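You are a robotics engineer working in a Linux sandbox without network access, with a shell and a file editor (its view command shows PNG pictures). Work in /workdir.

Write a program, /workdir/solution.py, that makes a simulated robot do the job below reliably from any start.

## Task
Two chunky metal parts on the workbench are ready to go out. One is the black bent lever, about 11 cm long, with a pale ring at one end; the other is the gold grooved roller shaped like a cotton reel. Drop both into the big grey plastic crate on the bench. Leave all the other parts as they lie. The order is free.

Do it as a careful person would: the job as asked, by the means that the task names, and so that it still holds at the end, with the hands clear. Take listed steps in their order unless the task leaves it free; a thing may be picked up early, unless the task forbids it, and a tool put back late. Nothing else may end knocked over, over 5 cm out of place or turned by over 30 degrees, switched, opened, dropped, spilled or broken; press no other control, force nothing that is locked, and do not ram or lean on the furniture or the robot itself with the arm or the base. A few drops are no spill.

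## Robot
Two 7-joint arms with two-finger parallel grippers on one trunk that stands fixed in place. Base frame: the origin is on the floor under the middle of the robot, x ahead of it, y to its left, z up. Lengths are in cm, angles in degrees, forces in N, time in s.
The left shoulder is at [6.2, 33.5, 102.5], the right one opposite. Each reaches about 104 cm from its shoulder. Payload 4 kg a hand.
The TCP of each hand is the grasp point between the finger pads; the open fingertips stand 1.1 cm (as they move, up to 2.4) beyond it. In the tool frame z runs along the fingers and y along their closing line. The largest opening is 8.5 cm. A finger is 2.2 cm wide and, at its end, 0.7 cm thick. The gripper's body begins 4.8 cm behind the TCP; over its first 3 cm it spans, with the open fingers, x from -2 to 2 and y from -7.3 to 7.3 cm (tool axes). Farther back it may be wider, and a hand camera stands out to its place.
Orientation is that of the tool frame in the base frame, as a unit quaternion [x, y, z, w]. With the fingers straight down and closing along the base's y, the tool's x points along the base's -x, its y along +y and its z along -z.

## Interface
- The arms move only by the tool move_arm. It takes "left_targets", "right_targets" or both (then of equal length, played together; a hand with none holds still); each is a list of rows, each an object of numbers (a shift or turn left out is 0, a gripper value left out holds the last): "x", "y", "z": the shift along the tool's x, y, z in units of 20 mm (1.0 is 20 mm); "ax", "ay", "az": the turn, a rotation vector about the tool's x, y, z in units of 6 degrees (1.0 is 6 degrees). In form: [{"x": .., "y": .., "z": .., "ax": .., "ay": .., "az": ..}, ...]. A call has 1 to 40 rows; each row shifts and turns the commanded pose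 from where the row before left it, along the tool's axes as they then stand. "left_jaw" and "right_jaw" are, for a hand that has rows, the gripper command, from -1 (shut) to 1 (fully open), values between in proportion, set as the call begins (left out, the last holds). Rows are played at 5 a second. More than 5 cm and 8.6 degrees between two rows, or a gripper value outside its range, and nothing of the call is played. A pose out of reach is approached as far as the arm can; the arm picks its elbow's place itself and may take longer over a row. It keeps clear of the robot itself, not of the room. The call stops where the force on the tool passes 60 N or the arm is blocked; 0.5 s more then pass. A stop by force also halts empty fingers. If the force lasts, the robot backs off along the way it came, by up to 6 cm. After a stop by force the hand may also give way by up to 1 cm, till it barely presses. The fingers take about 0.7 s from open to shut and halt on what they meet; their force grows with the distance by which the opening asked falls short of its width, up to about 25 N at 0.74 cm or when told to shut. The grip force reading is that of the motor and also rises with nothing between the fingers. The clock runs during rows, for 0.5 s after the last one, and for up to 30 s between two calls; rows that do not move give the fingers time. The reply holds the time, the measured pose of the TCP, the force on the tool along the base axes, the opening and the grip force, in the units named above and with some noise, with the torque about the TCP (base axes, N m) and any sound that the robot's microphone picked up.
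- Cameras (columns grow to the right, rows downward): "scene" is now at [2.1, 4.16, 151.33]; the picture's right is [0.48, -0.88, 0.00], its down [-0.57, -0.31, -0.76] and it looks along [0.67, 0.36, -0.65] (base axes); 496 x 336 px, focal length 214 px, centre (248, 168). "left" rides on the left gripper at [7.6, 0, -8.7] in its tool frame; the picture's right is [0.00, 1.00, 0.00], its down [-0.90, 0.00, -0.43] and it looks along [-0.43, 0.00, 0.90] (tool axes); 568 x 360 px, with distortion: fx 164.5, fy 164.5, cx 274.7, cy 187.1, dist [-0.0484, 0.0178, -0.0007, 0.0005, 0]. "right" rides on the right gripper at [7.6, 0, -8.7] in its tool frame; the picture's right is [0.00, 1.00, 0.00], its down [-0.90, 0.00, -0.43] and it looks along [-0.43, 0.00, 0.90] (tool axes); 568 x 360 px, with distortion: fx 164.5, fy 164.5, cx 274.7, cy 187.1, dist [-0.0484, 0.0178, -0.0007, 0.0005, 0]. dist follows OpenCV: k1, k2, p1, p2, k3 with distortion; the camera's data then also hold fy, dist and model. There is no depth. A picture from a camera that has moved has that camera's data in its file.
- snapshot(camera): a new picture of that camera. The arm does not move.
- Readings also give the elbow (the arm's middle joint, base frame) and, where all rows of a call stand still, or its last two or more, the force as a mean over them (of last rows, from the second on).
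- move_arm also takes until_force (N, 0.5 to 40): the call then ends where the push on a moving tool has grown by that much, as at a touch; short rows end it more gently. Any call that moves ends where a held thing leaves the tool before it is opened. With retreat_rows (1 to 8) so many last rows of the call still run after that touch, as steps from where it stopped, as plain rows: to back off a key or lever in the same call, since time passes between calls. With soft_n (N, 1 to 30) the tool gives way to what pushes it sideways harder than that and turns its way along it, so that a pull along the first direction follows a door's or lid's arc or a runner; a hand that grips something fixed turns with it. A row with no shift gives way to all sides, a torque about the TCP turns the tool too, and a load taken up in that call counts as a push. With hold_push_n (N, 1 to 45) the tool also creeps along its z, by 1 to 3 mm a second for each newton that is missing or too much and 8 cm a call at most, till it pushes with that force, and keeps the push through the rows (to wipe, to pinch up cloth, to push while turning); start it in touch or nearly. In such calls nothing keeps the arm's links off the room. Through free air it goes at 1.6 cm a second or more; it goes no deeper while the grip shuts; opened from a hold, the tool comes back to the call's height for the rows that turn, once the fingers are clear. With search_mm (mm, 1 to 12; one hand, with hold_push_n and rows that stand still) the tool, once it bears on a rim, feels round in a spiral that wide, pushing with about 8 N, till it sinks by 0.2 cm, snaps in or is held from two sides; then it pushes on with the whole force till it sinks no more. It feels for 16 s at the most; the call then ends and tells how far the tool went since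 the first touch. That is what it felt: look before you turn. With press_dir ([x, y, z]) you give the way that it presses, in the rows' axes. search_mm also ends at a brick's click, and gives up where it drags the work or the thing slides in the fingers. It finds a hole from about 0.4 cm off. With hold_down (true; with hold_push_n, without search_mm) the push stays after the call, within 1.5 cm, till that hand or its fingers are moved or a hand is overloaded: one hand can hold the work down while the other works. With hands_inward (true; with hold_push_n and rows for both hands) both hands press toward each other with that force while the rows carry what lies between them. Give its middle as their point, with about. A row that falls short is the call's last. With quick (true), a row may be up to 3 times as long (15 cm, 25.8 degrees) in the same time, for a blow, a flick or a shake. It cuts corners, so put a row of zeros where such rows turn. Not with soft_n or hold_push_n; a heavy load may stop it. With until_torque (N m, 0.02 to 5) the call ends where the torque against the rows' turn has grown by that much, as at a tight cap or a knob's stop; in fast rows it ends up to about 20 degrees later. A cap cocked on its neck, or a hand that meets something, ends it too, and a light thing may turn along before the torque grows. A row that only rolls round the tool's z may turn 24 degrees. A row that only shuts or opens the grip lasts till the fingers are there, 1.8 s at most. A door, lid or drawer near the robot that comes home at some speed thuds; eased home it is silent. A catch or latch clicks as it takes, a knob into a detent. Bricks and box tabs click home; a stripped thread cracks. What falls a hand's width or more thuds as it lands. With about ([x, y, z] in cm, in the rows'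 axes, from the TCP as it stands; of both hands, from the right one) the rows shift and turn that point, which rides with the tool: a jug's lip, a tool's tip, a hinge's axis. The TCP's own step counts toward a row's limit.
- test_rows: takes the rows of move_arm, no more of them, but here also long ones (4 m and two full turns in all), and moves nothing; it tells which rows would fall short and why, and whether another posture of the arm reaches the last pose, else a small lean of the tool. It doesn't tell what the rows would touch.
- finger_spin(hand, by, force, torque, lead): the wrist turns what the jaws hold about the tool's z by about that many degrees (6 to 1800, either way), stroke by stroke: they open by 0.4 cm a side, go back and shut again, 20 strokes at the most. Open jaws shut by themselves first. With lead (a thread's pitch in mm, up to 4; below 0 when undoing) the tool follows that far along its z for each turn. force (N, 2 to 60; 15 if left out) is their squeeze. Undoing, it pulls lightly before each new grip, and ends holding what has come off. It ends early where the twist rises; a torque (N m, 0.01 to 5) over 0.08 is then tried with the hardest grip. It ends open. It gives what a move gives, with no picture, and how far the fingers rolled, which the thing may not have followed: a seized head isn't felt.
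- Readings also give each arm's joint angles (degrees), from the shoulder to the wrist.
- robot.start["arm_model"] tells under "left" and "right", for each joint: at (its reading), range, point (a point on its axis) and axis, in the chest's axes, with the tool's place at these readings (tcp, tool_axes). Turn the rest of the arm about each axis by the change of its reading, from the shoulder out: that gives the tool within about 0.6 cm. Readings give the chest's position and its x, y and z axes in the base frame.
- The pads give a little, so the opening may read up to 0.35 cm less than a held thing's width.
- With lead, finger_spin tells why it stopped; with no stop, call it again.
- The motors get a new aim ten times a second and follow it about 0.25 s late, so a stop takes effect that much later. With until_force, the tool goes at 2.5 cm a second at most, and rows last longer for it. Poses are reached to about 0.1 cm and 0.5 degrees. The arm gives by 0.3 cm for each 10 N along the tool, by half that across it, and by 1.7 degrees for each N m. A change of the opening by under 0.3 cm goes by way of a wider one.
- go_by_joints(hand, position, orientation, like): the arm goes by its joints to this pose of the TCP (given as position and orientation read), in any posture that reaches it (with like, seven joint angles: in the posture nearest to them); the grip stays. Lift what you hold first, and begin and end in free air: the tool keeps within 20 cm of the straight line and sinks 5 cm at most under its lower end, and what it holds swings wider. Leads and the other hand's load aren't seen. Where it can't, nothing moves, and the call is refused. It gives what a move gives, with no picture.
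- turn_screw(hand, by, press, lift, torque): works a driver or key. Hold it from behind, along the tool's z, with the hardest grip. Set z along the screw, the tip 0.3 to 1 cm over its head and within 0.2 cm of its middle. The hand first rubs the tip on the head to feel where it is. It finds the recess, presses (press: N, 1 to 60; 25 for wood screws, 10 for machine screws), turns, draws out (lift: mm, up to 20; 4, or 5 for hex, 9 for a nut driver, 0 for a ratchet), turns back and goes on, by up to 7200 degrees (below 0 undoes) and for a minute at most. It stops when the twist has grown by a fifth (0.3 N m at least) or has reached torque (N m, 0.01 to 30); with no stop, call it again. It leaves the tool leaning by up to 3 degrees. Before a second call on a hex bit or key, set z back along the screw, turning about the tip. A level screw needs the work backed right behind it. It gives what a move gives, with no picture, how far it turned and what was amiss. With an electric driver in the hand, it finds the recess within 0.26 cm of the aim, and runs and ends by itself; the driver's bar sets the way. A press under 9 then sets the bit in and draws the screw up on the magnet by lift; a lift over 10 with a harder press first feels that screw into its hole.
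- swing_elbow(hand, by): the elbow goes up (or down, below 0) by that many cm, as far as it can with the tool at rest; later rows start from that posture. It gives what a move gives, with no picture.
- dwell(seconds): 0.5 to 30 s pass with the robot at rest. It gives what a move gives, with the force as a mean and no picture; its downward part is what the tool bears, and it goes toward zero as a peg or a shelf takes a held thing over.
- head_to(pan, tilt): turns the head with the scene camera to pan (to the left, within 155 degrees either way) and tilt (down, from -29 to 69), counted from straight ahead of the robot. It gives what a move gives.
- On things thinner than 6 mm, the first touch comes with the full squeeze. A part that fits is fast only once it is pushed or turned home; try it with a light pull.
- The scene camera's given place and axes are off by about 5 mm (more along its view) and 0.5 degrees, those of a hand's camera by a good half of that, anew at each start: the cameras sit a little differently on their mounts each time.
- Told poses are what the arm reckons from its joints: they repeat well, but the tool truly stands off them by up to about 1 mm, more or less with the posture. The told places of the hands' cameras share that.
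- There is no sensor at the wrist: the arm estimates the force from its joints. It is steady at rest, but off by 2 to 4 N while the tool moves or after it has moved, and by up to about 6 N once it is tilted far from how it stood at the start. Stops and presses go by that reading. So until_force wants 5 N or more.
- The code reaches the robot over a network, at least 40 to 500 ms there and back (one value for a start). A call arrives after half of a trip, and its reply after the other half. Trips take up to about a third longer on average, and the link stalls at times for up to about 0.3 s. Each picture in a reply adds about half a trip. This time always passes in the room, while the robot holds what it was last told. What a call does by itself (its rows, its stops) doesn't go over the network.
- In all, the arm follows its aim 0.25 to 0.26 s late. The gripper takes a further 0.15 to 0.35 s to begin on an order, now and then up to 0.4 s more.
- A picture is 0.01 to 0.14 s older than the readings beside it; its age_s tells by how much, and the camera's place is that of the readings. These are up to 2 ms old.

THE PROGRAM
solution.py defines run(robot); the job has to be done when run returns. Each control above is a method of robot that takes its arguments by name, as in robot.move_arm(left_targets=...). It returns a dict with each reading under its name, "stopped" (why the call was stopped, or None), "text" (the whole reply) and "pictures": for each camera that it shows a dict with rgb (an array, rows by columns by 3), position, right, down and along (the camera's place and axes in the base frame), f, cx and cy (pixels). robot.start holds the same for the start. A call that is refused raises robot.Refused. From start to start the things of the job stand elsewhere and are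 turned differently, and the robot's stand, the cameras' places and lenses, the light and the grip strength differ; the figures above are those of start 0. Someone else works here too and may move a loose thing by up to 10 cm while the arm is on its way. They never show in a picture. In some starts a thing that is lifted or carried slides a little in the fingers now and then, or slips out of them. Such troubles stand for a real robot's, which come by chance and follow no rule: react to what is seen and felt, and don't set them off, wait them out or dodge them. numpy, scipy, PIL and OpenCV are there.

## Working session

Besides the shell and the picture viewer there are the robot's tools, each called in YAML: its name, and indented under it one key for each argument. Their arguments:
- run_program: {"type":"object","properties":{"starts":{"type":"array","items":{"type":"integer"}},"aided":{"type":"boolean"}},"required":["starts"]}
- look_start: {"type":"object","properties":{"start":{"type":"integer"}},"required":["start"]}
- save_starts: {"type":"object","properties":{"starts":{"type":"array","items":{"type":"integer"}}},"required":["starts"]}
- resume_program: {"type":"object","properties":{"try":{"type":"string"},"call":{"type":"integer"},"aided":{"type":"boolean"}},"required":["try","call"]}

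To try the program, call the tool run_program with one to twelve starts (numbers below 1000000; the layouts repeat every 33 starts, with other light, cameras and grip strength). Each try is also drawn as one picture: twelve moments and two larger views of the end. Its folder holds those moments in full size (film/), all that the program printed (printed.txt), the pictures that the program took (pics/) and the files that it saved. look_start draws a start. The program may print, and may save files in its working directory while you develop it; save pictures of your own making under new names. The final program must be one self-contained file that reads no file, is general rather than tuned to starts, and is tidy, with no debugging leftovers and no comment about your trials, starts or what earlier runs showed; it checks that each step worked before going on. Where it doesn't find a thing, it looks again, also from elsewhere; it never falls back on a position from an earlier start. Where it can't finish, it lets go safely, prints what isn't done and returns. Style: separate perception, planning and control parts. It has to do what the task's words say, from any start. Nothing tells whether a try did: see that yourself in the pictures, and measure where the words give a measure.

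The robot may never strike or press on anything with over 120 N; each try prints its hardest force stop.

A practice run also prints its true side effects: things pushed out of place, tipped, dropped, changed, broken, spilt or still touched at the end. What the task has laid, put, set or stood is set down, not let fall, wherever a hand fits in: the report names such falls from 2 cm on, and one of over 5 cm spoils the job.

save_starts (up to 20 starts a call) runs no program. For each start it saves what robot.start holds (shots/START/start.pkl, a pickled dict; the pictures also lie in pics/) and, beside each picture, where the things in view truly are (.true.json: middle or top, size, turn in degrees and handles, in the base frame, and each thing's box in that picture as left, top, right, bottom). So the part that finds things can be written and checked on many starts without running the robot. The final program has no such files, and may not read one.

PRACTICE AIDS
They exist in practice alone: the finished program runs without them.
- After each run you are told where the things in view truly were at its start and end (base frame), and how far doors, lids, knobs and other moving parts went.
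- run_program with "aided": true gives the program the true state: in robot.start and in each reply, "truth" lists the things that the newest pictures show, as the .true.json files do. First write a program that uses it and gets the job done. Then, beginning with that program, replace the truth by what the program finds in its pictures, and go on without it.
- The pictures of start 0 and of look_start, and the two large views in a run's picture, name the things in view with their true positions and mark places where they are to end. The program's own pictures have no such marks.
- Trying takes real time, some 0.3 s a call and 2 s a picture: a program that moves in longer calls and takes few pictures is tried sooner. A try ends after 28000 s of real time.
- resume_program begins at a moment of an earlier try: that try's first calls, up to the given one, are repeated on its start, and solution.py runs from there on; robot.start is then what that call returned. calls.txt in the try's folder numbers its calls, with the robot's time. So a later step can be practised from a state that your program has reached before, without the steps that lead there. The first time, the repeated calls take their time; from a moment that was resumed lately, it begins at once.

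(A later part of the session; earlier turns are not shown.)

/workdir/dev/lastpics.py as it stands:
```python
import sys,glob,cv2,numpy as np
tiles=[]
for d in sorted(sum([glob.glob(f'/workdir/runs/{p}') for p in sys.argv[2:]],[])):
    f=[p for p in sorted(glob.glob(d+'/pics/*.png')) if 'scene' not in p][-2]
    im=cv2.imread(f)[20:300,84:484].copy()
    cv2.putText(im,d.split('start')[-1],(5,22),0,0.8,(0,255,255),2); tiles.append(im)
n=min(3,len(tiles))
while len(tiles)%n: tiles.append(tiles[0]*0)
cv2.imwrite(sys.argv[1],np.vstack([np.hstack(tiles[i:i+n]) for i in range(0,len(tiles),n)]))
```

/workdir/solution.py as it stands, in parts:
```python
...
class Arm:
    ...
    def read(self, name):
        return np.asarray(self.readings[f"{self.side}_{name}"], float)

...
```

```bash
cd /workdir && cat src/*.py > solution.py && python -m py_compile solution.py && wc -l solution.py && (python -m pyflakes solution.py 2>&1 | head); awk 'length>120{print FILENAME": "FNR": "length}' solution.py; grep -n "open(\|pickle\|time\.\|truth\|imwrite\|\.save(" solution.py; python - <<'EOF'
import ast,re,collections
src=open('/workdir/solution.py').read(); t=ast.parse(src)
names=[]
for n in ast.walk(t):
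    if isinstance(n,(ast.FunctionDef,ast.ClassDef)): names.append(n.name)
    if isinstance(n,ast.Name) and isinstance(n.ctx,ast.Store): names.append(n.id)
    if isinstance(n,ast.Attribute) and isinstance(n.ctx,ast.Store): names.append(n.attr)
    if isinstance(n,ast.alias): names.append(n.asname or n.name)
    if isinstance(n,ast.arg): names.append(n.arg)
print('used once only:',[n for n in set(names) if len(re.findall(r'\b'+n+r'\b',src))<2])
print('triple blanks:',src.count('\n\n\n\n'))
EOF
grep -n "#" solution.py | grep -v "=====" | cut -c1-170; md5sum solution.py
```

```text
1390 solution.py
python3.13: No module named pyflakes
used once only: ['run']
triple blanks: 0
22:# Geometry of the robot and of the things
152:    tone: str                   # the map of a View in which it stands out
153:    tone_share: float           # of a match's score; the rest is for the direction of its edges
154:    bodies: tuple               # convex pieces of that tone
155:    face_edges: tuple           # closed edges on its upper and lower faces
157:    fair_score: float           # under which a match is not taken for it
158:    sure_score: float           # over which a match needs no second look
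159:    other_bodies: tuple = ()    # convex pieces of another tone
160:    lengthwise: float = 0.0     # the heading, in its own frame, along which the pads lie best
161:    level: float = 1.1          # the height over its support at which pictures are compared
162:    cell: float = 0.2           # the grain of the search for it
240:# Perception
243:STILL_THERE_SCORE = 0.3     # enough to bear out a match from a single view
351:    pad_edges = [  # from, to, toward the lighter side, samples
423:    # A window takes its height from its strongest edge, so only the cells on that edge are kept.
485:    # Edges of the commonest direction count less, lest any straight line pass for a long thing.
552:            in_sight = in_sight + np.sqrt(sample(seen, pixels).mean(axis=1))  # a half-hidden match counts less
640:# Planning
644:SURVEY_CEILING = 8.5        # over the bench; what stands higher is known better from the lookouts
785:            # Straight under the camera the lamps glare on the metal; far off it is too small to be known.
898:        near, clear = start.drawn_back(1.2), way_out(start)[1]  # from `near` on, the fingertips go by feel
938:# Control
1021:                self.play([{}])  # the readings only hold once the arm has come to rest
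1022:                if was_empty and "left the tool" in stopped:  # late word of a loss that is already known
1094:        self.grasp = None                               # the grasp that is under way
1096:        self.overview = None                            # the head camera's picture before anything was touched
1098:        self.first_views = []                           # close views from before anything was touched
1099:        self.surveys = []                               # the last few
1100:        self.leads = {}                                 # where to look for each part, the likeliest place first
1101:        self.haunts = {part: [] for part in PARTS}      # where each part has been found so far
1102:        self.stowed = {}                                # where parts have been seen to lie in the crate
1103:        self.missed = []                                # placements that a look from close by did not bear out
1106:    # ---- moving about
1120:            with contextlib.suppress(Setback):  # the joints may still find a way where the rows do not
1140:    # ---- looking
1261:    # ---- handling
1269:            return np.zeros(3)  # it was missed here before and yet found again, so only glare hides it
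1355:                if attempt > 2:  # start afresh from a known posture
1376:        # The second round checks each part once more, and gives one that failed another chance.
fd98ad26fa1567d5fa1f4090886ac889  solution.py
```

run_program:
  starts: [231,232,233,234,235,236,237,238,239,240,241,242]

```text
start 231: the program ran to its end; ended at 166 s after 103 calls; force stops 0; side effects: none; picture: runs/023_start231/film.png
truly, at the start (base frame, cm): bell crank lever middle [77.1, -2.1, 91.1], turned -90.0 degrees; spares box top [54.0, 29.0, 90.4], turned -90.0 degrees; grooved roller middle [63.7, -8.7, 91.0], turned 125.0 degrees; grey tote middle [54.0, 29.0, 99.0], turned -90.0 degrees
truly, at the end (base frame, cm): bell crank lever middle [53.8, 27.1, 91.5], turned -37.0 degrees; grooved roller middle [54.0, 39.2, 91.4], turned 180.0 degrees; vice tommy bar middle [34.0, 75.0, 94.0], slid to 0.0 (shut -6.6, open 4.6); vice screw middle [34.3, 76.0, 94.0], turned to 0.0 degrees (shut -2700.0, open 4140.0); vice jaw middle [41.9, 76.0, 95.3], slid to 0.0 (shut -3.0, open 4.6); steel mounting plate middle [50.0, 56.0, 90.4], turned -90.0 degrees
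truly, parts that move: vice tommy bar slides from -66 (shut) to 46 (open) mm: 0 at the start, 0 to 0 on the way, 0 at the end; vice screw turns from -2700 (shut) to 4140 (open) degrees: 0 at the start, 0 to 0 on the way, 0 at the end; vice jaw slides from -30 (shut) to 46 (open) mm: 0 at the start, 0 to 0 on the way, 0 at the end; press ram slides from 0 (shut) to 68 (open) mm: -0 at the start, -0 to -0 on the way, -0 at the end; press lever turns from 0 (shut) to 150 (open) degrees: -0 at the start, -0 to -0 on the way, -0 at the end; blue coil spring end slides from 0 (shut) to 34 (open) mm: -0 at the start, -0 to -0 on the way, -0 at the end; gold coil spring end slides from 0 (shut) to 39 (open) mm: -0 at the start, -0 to -0 on the way, -0 at the end
The black lever is in the crate.
The gold roller is in the crate.

start 232: the program ran to its end; ended at 181 s after 103 calls; force stops 0; side effects: none; picture: runs/023_start232/film.png
truly, at the start (base frame, cm): bell crank lever middle [77.1, -7.1, 91.1], turned -90.0 degrees; spares box top [54.0, 24.0, 90.4], turned -90.0 degrees; grooved roller middle [94.9, -22.4, 91.0], turned 105.0 degrees; grey tote middle [54.0, 24.0, 99.0], turned -90.0 degrees
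truly, at the end (base frame, cm): bell crank lever middle [53.6, 19.4, 91.5], turned -43.0 degrees; grooved roller middle [56.8, 31.4, 91.4], turned -172.0 degrees; vice tommy bar middle [34.0, 70.0, 94.0], slid to 0.0 (shut -6.6, open 4.6); vice screw middle [34.3, 71.0, 94.0], turned to 0.0 degrees (shut -2700.0, open 4140.0); vice jaw middle [41.9, 71.0, 95.3], slid to 0.0 (shut -3.0, open 4.6); steel mounting plate middle [50.0, 51.0, 90.4], turned -90.0 degrees
truly, parts that move: vice tommy bar slides from -66 (shut) to 46 (open) mm: 0 at the start, 0 to 0 on the way, 0 at the end; vice screw turns from -2700 (shut) to 4140 (open) degrees: 0 at the start, 0 to 0 on the way, 0 at the end; vice jaw slides from -30 (shut) to 46 (open) mm: 0 at the start, 0 to 0 on the way, 0 at the end; press ram slides from 0 (shut) to 68 (open) mm: -0 at the start, -0 to -0 on the way, -0 at the end; press lever turns from 0 (shut) to 150 (open) degrees: -0 at the start, -0 to -0 on the way, -0 at the end; blue coil spring end slides from 0 (shut) to 34 (open) mm: -0 at the start, -0 to -0 on the way, -0 at the end; gold coil spring end slides from 0 (shut) to 39 (open) mm: -0 at the start, -0 to -0 on the way, -0 at the end; gauge lifting lever turns from 0 (shut) to 42 (open) degrees: -0 at the start, -0 to -0 on the way, -0 at the end
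The black lever is in the crate.
The gold roller is in the crate.

start 233: the program ran to its end; ended at 229 s after 136 calls; force stops 0; side effects: none; picture: runs/023_start233/film.png
truly, at the start (base frame, cm): bell crank lever middle [77.1, -2.1, 91.1], turned -90.0 degrees; spares box top [54.0, 29.0, 90.4], turned -90.0 degrees; grooved roller middle [89.8, 9.7, 91.0], turned 18.0 degrees; grey tote middle [54.0, 29.0, 99.0], turned -90.0 degrees; blue coil spring end middle [74.0, -37.5, 95.1], slid to -0.0 (shut 0.0, open 3.4); blue coil spring middle [74.0, -37.5, 91.7], turned -90.0 degrees
truly, at the end (base frame, cm): bell crank lever middle [53.5, 26.9, 91.5], turned -38.0 degrees; spares box top [54.0, 29.0, 90.4], turned -90.0 degrees; grooved roller middle [56.9, 19.4, 91.4], turned 13.0 degrees; vice tommy bar middle [34.0, 75.0, 94.0], slid to 0.0 (shut -6.6, open 4.6); vice screw middle [34.3, 76.0, 94.0], turned to 0.0 degrees (shut -2700.0, open 4140.0); vice jaw middle [41.9, 76.0, 95.3], slid to 0.0 (shut -3.0, open 4.6); steel mounting plate middle [50.0, 56.0, 90.4], turned -90.0 degrees
truly, parts that move: blue coil spring end slides from 0 (shut) to 34 (open) mm: -0 at the start, -0 to -0 on the way, -0 at the end; vice tommy bar slides from -66 (shut) to 46 (open) mm: 0 at the start, 0 to 0 on the way, 0 at the end; vice screw turns from -2700 (shut) to 4140 (open) degrees: 0 at the start, 0 to 0 on the way, 0 at the end; vice jaw slides from -30 (shut) to 46 (open) mm: 0 at the start, 0 to 0 on the way, 0 at the end; press ram slides from 0 (shut) to 68 (open) mm: -0 at the start, -0 to -0 on the way, -0 at the end; press lever turns from 0 (shut) to 150 (open) degrees: -0 at the start, -0 to -0 on the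 way, -0 at the end; gold coil spring end slides from 0 (shut) to 39 (open) mm: -0 at the start, -0 to -0 on the way, -0 at the end
The gold roller: it is no longer where it was. Looking again.
The black lever is in the crate.
The gold roller is in the crate.

start 234: the program ran to its end; ended at 171 s after 112 calls; force stops 0; side effects: none; picture: runs/023_start234/film.png
truly, at the start (base frame, cm): bell crank lever middle [72.1, -7.1, 91.1], turned -90.0 degrees; spares box top [49.0, 24.0, 90.4], turned -90.0 degrees; grey tote middle [49.0, 24.0, 99.0], turned -90.0 degrees; blue coil spring end middle [69.0, -42.5, 95.1], slid to -0.0 (shut 0.0, open 3.4); blue coil spring middle [69.0, -42.5, 91.7], turned -90.0 degrees; ribbed rubber bush middle [66.9, -20.0, 90.8], turned -90.0 degrees; ribbed rubber bush middle [66.8, -17.7, 90.8], turned -43.0 degrees; ribbed rubber bush middle [66.9, -15.1, 90.8], turned -70.0 degrees; 22 mm lock nut middle [67.1, -12.0, 90.5], turned -12.0 degrees
truly, at the end (base frame, cm): bell crank lever middle [48.6, 19.4, 91.5], turned -38.0 degrees; spares box top [49.0, 24.0, 90.4], turned -90.0 degrees; grooved roller middle [52.0, 34.4, 91.4], turned 63.0 degrees; vice jaw middle [36.9, 71.0, 95.3], slid to 0.0 (shut -3.0, open 4.6); vice tommy bar middle [29.0, 70.0, 94.0], slid to 0.0 (shut -6.6, open 4.6); vice screw middle [29.3, 71.0, 94.0], turned to 0.0 degrees (shut -2700.0, open 4140.0); steel mounting plate middle [45.0, 51.0, 90.4], turned -90.0 degrees
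truly, parts that move: blue coil spring end slides from 0 (shut) to 34 (open) mm: -0 at the start, -0 to -0 on the way, -0 at the end; vice jaw slides from -30 (shut) to 46 (open) mm: 0 at the start, 0 to 0 on the way, 0 at the end; vice tommy bar slides from -66 (shut) to 46 (open) mm: 0 at the start, 0 to 0 on the way, 0 at the end; vice screw turns from -2700 (shut) to 4140 (open) degrees: 0 at the start, 0 to 0 on the way, 0 at the end; press ram slides from 0 (shut) to 68 (open) mm: -0 at the start, -0 to -0 on the way, -0 at the end; press lever turns from 0 (shut) to 150 (open) degrees: -0 at the start, -0 to -0 on the way, -0 at the end; gold coil spring end slides from 0 (shut) to 39 (open) mm: -0 at the start, -0 to -0 on the way, -0 at the end
The black lever is in the crate.
The gold roller is in the crate.

start 235: the program ran to its end; ended at 171 s after 104 calls; force stops 0; side effects: none; picture: runs/023_start235/film.png
truly, at the start (base frame, cm): bell crank lever middle [82.1, -2.1, 91.1], turned -90.0 degrees; spares box top [59.0, 29.0, 90.4], turned -90.0 degrees; grooved roller middle [69.0, -15.5, 91.0], turned 112.0 degrees; grey tote middle [59.0, 29.0, 99.0], turned -90.0 degrees
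truly, at the end (base frame, cm): bell crank lever middle [61.6, 26.7, 91.5], turned -41.0 degrees; grooved roller middle [59.2, 36.4, 91.4], turned 172.0 degrees; vice tommy bar middle [39.0, 75.0, 94.0], slid to 0.0 (shut -6.6, open 4.6); vice screw middle [39.3, 76.0, 94.0], turned to 0.0 degrees (shut -2700.0, open 4140.0); vice jaw middle [46.9, 76.0, 95.3], slid to 0.0 (shut -3.0, open 4.6)
truly, parts that move: vice tommy bar slides from -66 (shut) to 46 (open) mm: 0 at the start, 0 to 0 on the way, 0 at the end; vice screw turns from -2700 (shut) to 4140 (open) degrees: 0 at the start, 0 to 0 on the way, 0 at the end; vice jaw slides from -30 (shut) to 46 (open) mm: 0 at the start, 0 to 0 on the way, 0 at the end; press ram slides from 0 (shut) to 68 (open) mm: -0 at the start, -0 to -0 on the way, -0 at the end; blue coil spring end slides from 0 (shut) to 34 (open) mm: -0 at the start, -0 to -0 on the way, -0 at the end; gold coil spring end slides from 0 (shut) to 39 (open) mm: -0 at the start, -0 to -0 on the way, -0 at the end; press lever turns from 0 (shut) to 150 (open) degrees: -0 at the start, -0 to -0 on the way, -0 at the end
The black lever is in the crate.
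The gold roller is in the crate.

start 236: the program ran to its end; ended at 196 s after 116 calls; force stops 0; side effects: none; picture: runs/023_start236/film.png
truly, at the start (base frame, cm): bell crank lever middle [77.1, 2.9, 91.1], turned -90.0 degrees; spares box top [54.0, 34.0, 90.4], turned -90.0 degrees; grooved roller middle [93.0, -6.4, 91.0], turned 14.0 degrees; grey tote middle [54.0, 34.0, 99.0], turned -90.0 degrees; blue coil spring end middle [74.0, -32.5, 95.1], slid to -0.0 (shut 0.0, open 3.4); blue coil spring middle [74.0, -32.5, 91.7], turned -90.0 degrees
truly, at the end (base frame, cm): bell crank lever middle [56.9, 29.6, 91.5], turned -55.0 degrees; grooved roller middle [56.8, 38.8, 91.4], turned 22.0 degrees; vice tommy bar middle [34.0, 80.0, 94.0], slid to 0.0 (shut -6.6, open 4.6); vice screw middle [34.3, 81.0, 94.0], turned to 0.0 degrees (shut -2700.0, open 4140.0); vice jaw middle [41.9, 81.0, 95.3], slid to 0.0 (shut -3.0, open 4.6); steel mounting plate middle [50.0, 61.0, 90.4], turned -90.0 degrees
truly, parts that move: blue coil spring end slides from 0 (shut) to 34 (open) mm: -0 at the start, -0 to -0 on the way, -0 at the end; vice tommy bar slides from -66 (shut) to 46 (open) mm: 0 at the start, 0 to 0 on the way, 0 at the end; vice screw turns from -2700 (shut) to 4140 (open) degrees: 0 at the start, 0 to 0 on the way, 0 at the end; vice jaw slides from -30 (shut) to 46 (open) mm: 0 at the start, 0 to 0 on the way, 0 at the end; tester power button slides from 0 (shut) to 3 (open) mm: -0 at the start, -0 to -0 on the way, -0 at the end; press ram slides from 0 (shut) to 68 (open) mm: -0 at the start, -0 to -0 on the way, -0 at the end; press lever turns from 0 (shut) to 150 (open) degrees: -0 at the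 start, -0 to -0 on the way, -0 at the end; gold coil spring end slides from 0 (shut) to 39 (open) mm: -0 at the start, -0 to -0 on the way, -0 at the end
The gold roller: it is no longer where it was. Looking again.
The black lever is in the crate.
The gold roller is in the crate.

start 237: the program ran to its end; ended at 221 s after 111 calls; force stops 0; side effects: none; picture: runs/023_start237/film.png
truly, at the start (base frame, cm): bell crank lever middle [72.1, -7.1, 91.1], turned -90.0 degrees; spares box top [49.0, 24.0, 90.4], turned -90.0 degrees; grooved roller middle [63.2, -27.8, 91.0], turned 146.0 degrees; grey tote middle [49.0, 24.0, 99.0], turned -90.0 degrees
truly, at the end (base frame, cm): bell crank lever middle [48.4, 19.2, 91.5], turned -39.0 degrees; spares box top [49.0, 24.0, 90.4], turned -90.0 degrees; grooved roller middle [51.9, 31.4, 91.4], turned -131.0 degrees; vice jaw middle [36.9, 71.0, 95.3], slid to 0.0 (shut -3.0, open 4.6); vice tommy bar middle [29.0, 70.0, 94.0], slid to 0.0 (shut -6.6, open 4.6); vice screw middle [29.3, 71.0, 94.0], turned to 0.0 degrees (shut -2700.0, open 4140.0); steel mounting plate middle [45.0, 51.0, 90.4], turned -90.0 degrees
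truly, parts that move: vice jaw slides from -30 (shut) to 46 (open) mm: 0 at the start, 0 to 0 on the way, 0 at the end; vice tommy bar slides from -66 (shut) to 46 (open) mm: 0 at the start, 0 to 0 on the way, 0 at the end; vice screw turns from -2700 (shut) to 4140 (open) degrees: 0 at the start, 0 to 0 on the way, 0 at the end; press ram slides from 0 (shut) to 68 (open) mm: -0 at the start, -0 to -0 on the way, -0 at the end; press lever turns from 0 (shut) to 150 (open) degrees: -0 at the start, -0 to -0 on the way, -0 at the end; blue coil spring end slides from 0 (shut) to 34 (open) mm: -0 at the start, -0 to -0 on the way, -0 at the end; gold coil spring end slides from 0 (shut) to 39 (open) mm: -0 at the start, -0 to -0 on the way, -0 at the end
The black lever is in the crate.
The gold roller is in the crate.

start 238: the program ran to its end; ended at 162 s after 104 calls; force stops 0; side effects: none; picture: runs/023_start238/film.png
truly, at the start (base frame, cm): bell crank lever middle [77.1, 2.9, 91.1], turned -90.0 degrees; spares box top [54.0, 34.0, 90.4], turned -90.0 degrees; grooved roller middle [72.3, 9.8, 91.0], turned -80.0 degrees; grey tote middle [54.0, 34.0, 99.0], turned -90.0 degrees; blue coil spring end middle [74.0, -32.5, 95.1], slid to -0.0 (shut 0.0, open 3.4); blue coil spring middle [74.0, -32.5, 91.7], turned -90.0 degrees
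truly, at the end (base frame, cm): bell crank lever middle [56.9, 29.5, 91.5], turned -57.0 degrees; grooved roller middle [56.9, 38.8, 91.4], turned -84.0 degrees; vice tommy bar middle [34.0, 80.0, 94.0], slid to 0.0 (shut -6.6, open 4.6); vice screw middle [34.3, 81.0, 94.0], turned to 0.0 degrees (shut -2700.0, open 4140.0); vice jaw middle [41.9, 81.0, 95.3], slid to 0.0 (shut -3.0, open 4.6); steel mounting plate middle [50.0, 61.0, 90.4], turned -90.0 degrees
truly, parts that move: blue coil spring end slides from 0 (shut) to 34 (open) mm: -0 at the start, -0 to -0 on the way, -0 at the end; vice tommy bar slides from -66 (shut) to 46 (open) mm: 0 at the start, 0 to 0 on the way, 0 at the end; vice screw turns from -2700 (shut) to 4140 (open) degrees: 0 at the start, 0 to 0 on the way, 0 at the end; vice jaw slides from -30 (shut) to 46 (open) mm: 0 at the start, 0 to 0 on the way, 0 at the end; tester power button slides from 0 (shut) to 3 (open) mm: -0 at the start, -0 to -0 on the way, -0 at the end; press ram slides from 0 (shut) to 68 (open) mm: -0 at the start, -0 to -0 on the way, -0 at the end; press lever turns from 0 (shut) to 150 (open) degrees: -0 at the start, -0 to -0 on the way, -0 at the end; gold coil spring end slides from 0 (shut) to 39 (open) mm: -0 at the start, -0 to -0 on the way, -0 at the end
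The black lever is in the crate.
The gold roller is in the crate.

start 239: the program ran to its end; ended at 360 s after 227 calls; force stops 0; side effects: none; picture: runs/023_start239/film.png
truly, at the start (base frame, cm): bell crank lever middle [53.0, -63.1, 91.1], turned -135.0 degrees; spares box top [58.7, -24.7, 90.4], turned -135.0 degrees; grooved roller middle [53.2, -88.9, 91.0], turned -5.0 degrees
truly, at the end (base frame, cm): bell crank lever middle [55.4, -28.8, 92.1], turned 142.0 degrees; spares box top [58.7, -24.7, 90.4], turned -135.0 degrees; grooved roller middle [58.4, -20.9, 91.4], turned 28.0 degrees; ribbed rubber bush middle [40.3, -68.5, 90.8], turned -135.0 degrees; ribbed rubber bush middle [41.8, -66.8, 90.8], turned -88.0 degrees; ribbed rubber bush middle [43.7, -65.0, 90.8], turned -115.0 degrees; blue coil spring end middle [25.8, -85.9, 95.1], slid to -0.0 (shut 0.0, open 3.4); 22 mm lock nut middle [46.0, -63.0, 90.5], turned -57.0 degrees; scuffed nylon washer middle [49.5, -70.8, 90.1], turned -135.0 degrees; blue coil spring middle [25.8, -85.9, 91.7], turned -135.0 degrees; square slide pad middle [52.0, -68.6, 90.4], turned -131.0 degrees; gold coil spring end middle [59.8, -69.1, 95.9], slid to -0.0 (shut 0.0, open 3.9)
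truly, parts that move: blue coil spring end slides from 0 (shut) to 34 (open) mm: -0 at the start, -0 to -0 on the way, -0 at the end; gold coil spring end slides from 0 (shut) to 39 (open) mm: -0 at the start, -0 to -0 on the way, -0 at the end; gauge lifting lever turns from 0 (shut) to 42 (open) degrees: -0 at the start, -0 to -0 on the way, -0 at the end; gauge power button slides from 0 (shut) to 3 (open) mm: -0 at the start, -0 to -0 on the way, -0 at the end; tester platen slides from 0 (shut) to 56 (open) mm: 0 at the start, 0 to 0 on the way, 0 at the end; press lever turns from 0 (shut) to 150 (open) degrees: -0 at the start, -0 to -0 on the way, -0 at the end; silver coil spring end slides from 0 (shut) to 36 (open) mm: -0 at the start, -0 to -0 on the way, -0 at the end; press ram slides from 0 (shut) to 68 (open) mm: -0 at the start, -0 to -0 on the way, -0 at the end
The black lever: stopped in row 2 (right hand): the held thing left the tool; the commanded pose is now the measured one. Looking again.
The black lever: stopped in row 7 (right hand): the held thing left the tool; the commanded pose is now the measured one. Looking again.
The black lever is in the crate.
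The gold roller is in the crate.

start 240: the program ran to its end; ended at 329 s after 166 calls; force stops 0; side effects: none; picture: runs/023_start240/film.png
truly, at the start (base frame, cm): bell crank lever middle [72.1, -2.1, 91.1], turned -90.0 degrees; spares box top [46.5, 26.2, 90.4], turned 88.0 degrees; grooved roller middle [64.9, -25.5, 91.0], turned 9.0 degrees; grey tote middle [46.5, 26.2, 99.0], turned 88.0 degrees
truly, at the end (base frame, cm): bell crank lever middle [49.0, 36.2, 92.1], turned 27.0 degrees; spares box top [46.5, 26.2, 90.4], turned 88.0 degrees; grooved roller middle [46.2, 21.2, 91.4], turned 52.0 degrees; vice jaw middle [36.9, 76.0, 95.3], slid to 0.0 (shut -3.0, open 4.6); vice tommy bar middle [29.0, 75.0, 94.0], slid to 0.0 (shut -6.6, open 4.6); steel mounting plate middle [45.0, 56.0, 90.4], turned -90.0 degrees
truly, parts that move: vice jaw slides from -30 (shut) to 46 (open) mm: 0 at the start, 0 to 0 on the way, 0 at the end; vice tommy bar slides from -66 (shut) to 46 (open) mm: 0 at the start, 0 to 0 on the way, 0 at the end; vice screw turns from -2700 (shut) to 4140 (open) degrees: 0 at the start, 0 to 0 on the way, 0 at the end; press lever turns from 0 (shut) to 150 (open) degrees: -0 at the start, -0 to -0 on the way, -0 at the end; press ram slides from 0 (shut) to 68 (open) mm: -0 at the start, -0 to -0 on the way, -0 at the end; blue coil spring end slides from 0 (shut) to 34 (open) mm: -0 at the start, -0 to -0 on the way, -0 at the end; gold coil spring end slides from 0 (shut) to 39 (open) mm: -0 at the start, -0 to -0 on the way, -0 at the end; tester power button slides from 0 (shut) to 3 (open) mm: -0 at the start, -0 to -0 on the way, -0 at the end
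The black lever: stopped in row 12 (right hand): the held thing left the tool; the commanded pose is now the measured one. Looking again.
The black lever is in the crate.
The gold roller is in the crate.

start 241: the program ran to its end; ended at 194 s after 123 calls; force stops 0; side effects: none; picture: runs/023_start241/film.png
truly, at the start (base frame, cm): bell crank lever middle [77.1, -7.1, 91.1], turned -90.0 degrees; spares box top [54.0, 24.0, 90.4], turned -90.0 degrees; grooved roller middle [76.8, 3.2, 91.0], turned -52.0 degrees; grey tote middle [54.0, 24.0, 99.0], turned -90.0 degrees; blue coil spring end middle [74.0, -42.5, 95.1], slid to -0.0 (shut 0.0, open 3.4); ribbed rubber bush middle [71.9, -20.0, 90.8], turned -90.0 degrees; blue coil spring middle [74.0, -42.5, 91.7], turned -90.0 degrees; ribbed rubber bush middle [71.8, -17.7, 90.8], turned -43.0 degrees; ribbed rubber bush middle [71.9, -15.1, 90.8], turned -70.0 degrees
truly, at the end (base frame, cm): bell crank lever middle [57.5, 23.2, 91.7], turned 135.0 degrees; grooved roller middle [57.0, 33.9, 91.4], turned -66.0 degrees; vice tommy bar middle [34.0, 70.0, 94.0], slid to 0.0 (shut -6.6, open 4.6); vice screw middle [34.3, 71.0, 94.0], turned to 0.0 degrees (shut -2700.0, open 4140.0); vice jaw middle [41.9, 71.0, 95.3], slid to 0.0 (shut -3.0, open 4.6); steel mounting plate middle [50.0, 51.0, 90.4], turned -90.0 degrees
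truly, parts that move: blue coil spring end slides from 0 (shut) to 34 (open) mm: -0 at the start, -0 to -0 on the way, -0 at the end; vice tommy bar slides from -66 (shut) to 46 (open) mm: 0 at the start, 0 to 0 on the way, 0 at the end; vice screw turns from -2700 (shut) to 4140 (open) degrees: 0 at the start, 0 to 0 on the way, 0 at the end; vice jaw slides from -30 (shut) to 46 (open) mm: 0 at the start, 0 to 0 on the way, 0 at the end; press ram slides from 0 (shut) to 68 (open) mm: -0 at the start, -0 to -0 on the way, -0 at the end; press lever turns from 0 (shut) to 150 (open) degrees: -0 at the start, -0 to -0 on the way, -0 at the end; gold coil spring end slides from 0 (shut) to 39 (open) mm: -0 at the start, -0 to -0 on the way, -0 at the end
The black lever: stopped in row 9 (right hand): the held thing left the tool; the commanded pose is now the measured one. Looking again.
The black lever is in the crate.
The gold roller is in the crate.

start 242: the program ran to its end; ended at 158 s after 103 calls; force stops 0; side effects: none; picture: runs/023_start242/film.png
truly, at the start (base frame, cm): bell crank lever middle [82.1, -7.1, 91.1], turned -90.0 degrees; spares box top [59.0, 24.0, 90.4], turned -90.0 degrees; grooved roller middle [91.1, 5.8, 91.0], turned -39.0 degrees; grey tote middle [59.0, 24.0, 99.0], turned -90.0 degrees
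truly, at the end (base frame, cm): bell crank lever middle [61.7, 21.9, 91.5], turned -41.0 degrees; spares box top [59.0, 24.0, 90.4], turned -90.0 degrees; grooved roller middle [61.8, 33.6, 91.4], turned 3.0 degrees; vice tommy bar middle [39.0, 70.0, 94.0], slid to 0.0 (shut -6.6, open 4.6); vice screw middle [39.3, 71.0, 94.0], turned to 0.0 degrees (shut -2700.0, open 4140.0); vice jaw middle [46.9, 71.0, 95.3], slid to 0.0 (shut -3.0, open 4.6)
truly, parts that move: vice tommy bar slides from -66 (shut) to 46 (open) mm: 0 at the start, 0 to 0 on the way, 0 at the end; vice screw turns from -2700 (shut) to 4140 (open) degrees: 0 at the start, 0 to 0 on the way, 0 at the end; vice jaw slides from -30 (shut) to 46 (open) mm: 0 at the start, 0 to 0 on the way, 0 at the end; press ram slides from 0 (shut) to 68 (open) mm: -0 at the start, -0 to -0 on the way, -0 at the end; blue coil spring end slides from 0 (shut) to 34 (open) mm: -0 at the start, -0 to -0 on the way, -0 at the end; gold coil spring end slides from 0 (shut) to 39 (open) mm: -0 at the start, -0 to -0 on the way, -0 at the end; press lever turns from 0 (shut) to 150 (open) degrees: -0 at the start, -0 to -0 on the way, -0 at the end
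The black lever is in the crate.
The gold roller is in the crate.
```

```bash
cd /workdir && python dev/lastpics.py /tmp/last023.png '023_*'; for n in 239 240 241; do echo == $n; cat runs/023_start$n/printed.txt | cut -c1-150; grep -n "left the tool" runs/023_start$n/calls.txt | cut -c1-200; done; sed -n 1,6p runs/023_start241/calls.txt | cut -c1-200; md5sum solution.py
```

```text
== 239
The black lever: stopped in row 2 (right hand): the held thing left the tool; the commanded pose is now the measured one. Looking again.
The black lever: stopped in row 7 (right hand): the held thing left the tool; the commanded pose is now the measured one. Looking again.
The black lever is in the crate.
The gold roller is in the crate.
== 240
The black lever: stopped in row 12 (right hand): the held thing left the tool; the commanded pose is now the measured one. Looking again.
The black lever is in the crate.
The gold roller is in the crate.
== 241
The black lever: stopped in row 9 (right hand): the held thing left the tool; the commanded pose is now the measured one. Looking again.
The black lever is in the crate.
The gold roller is in the crate.
1 1.3 s move_arm
2 1.4 s snapshot
3 9.9 s go_by_joints
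4 10.1 s snapshot
5 11.5 s move_arm
6 11.6 s snapshot
fd98ad26fa1567d5fa1f4090886ac889  solution.py
```

View /tmp/last023.png

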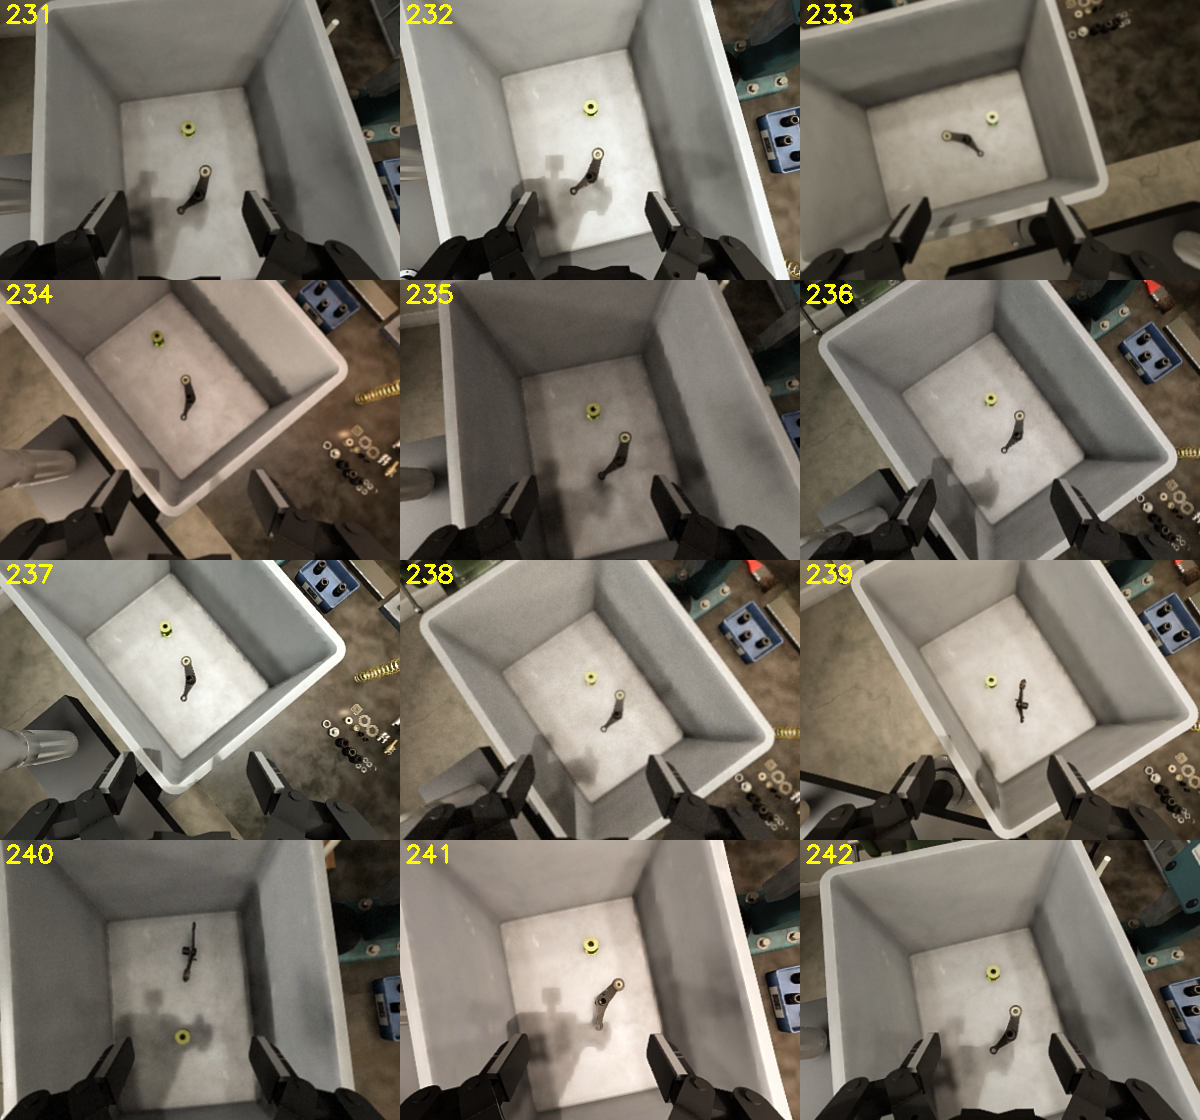

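View /workdir/runs/023_start240/film.png

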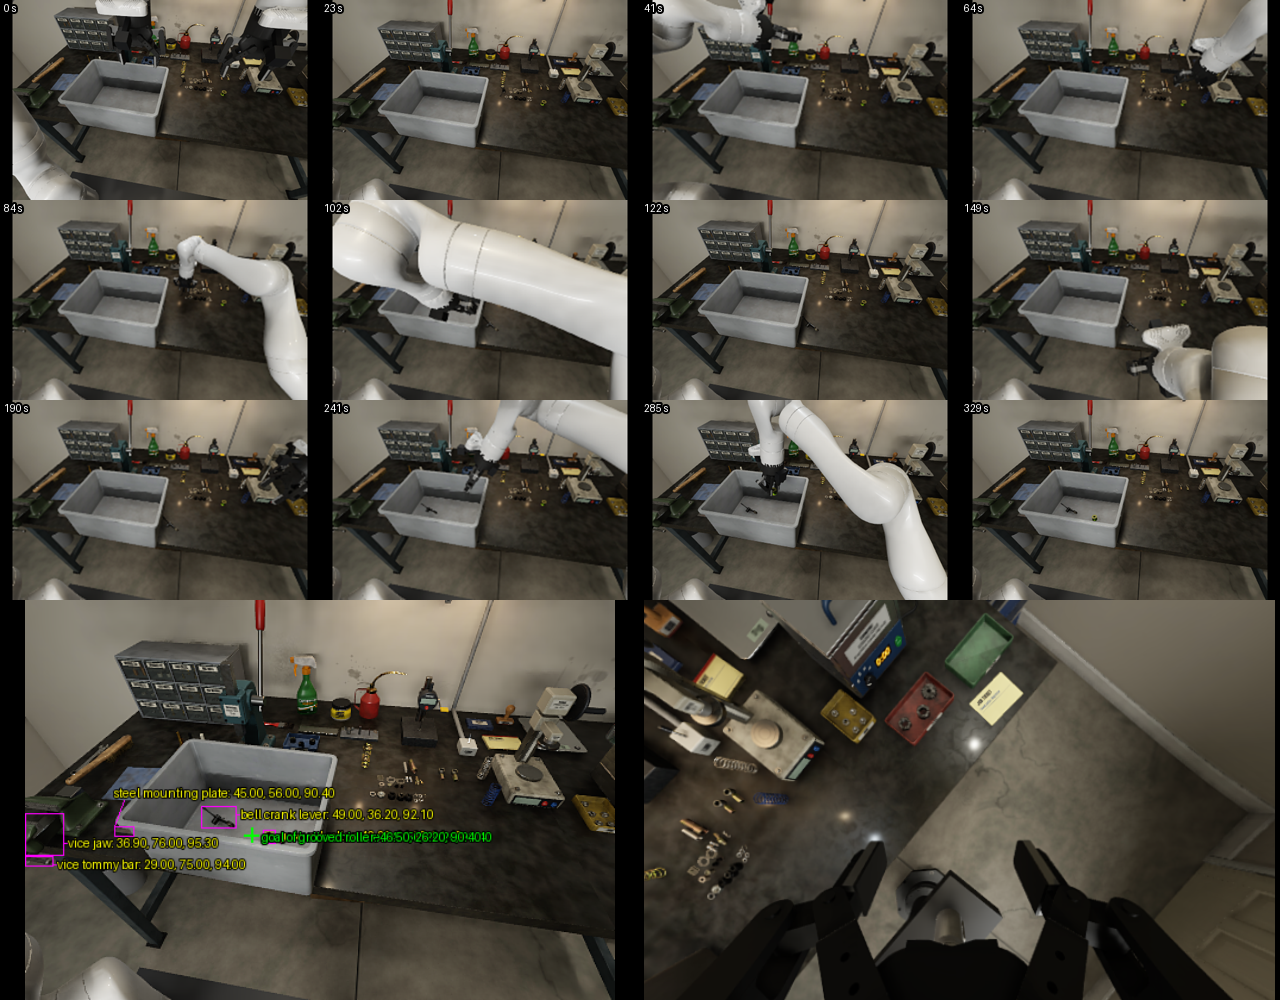

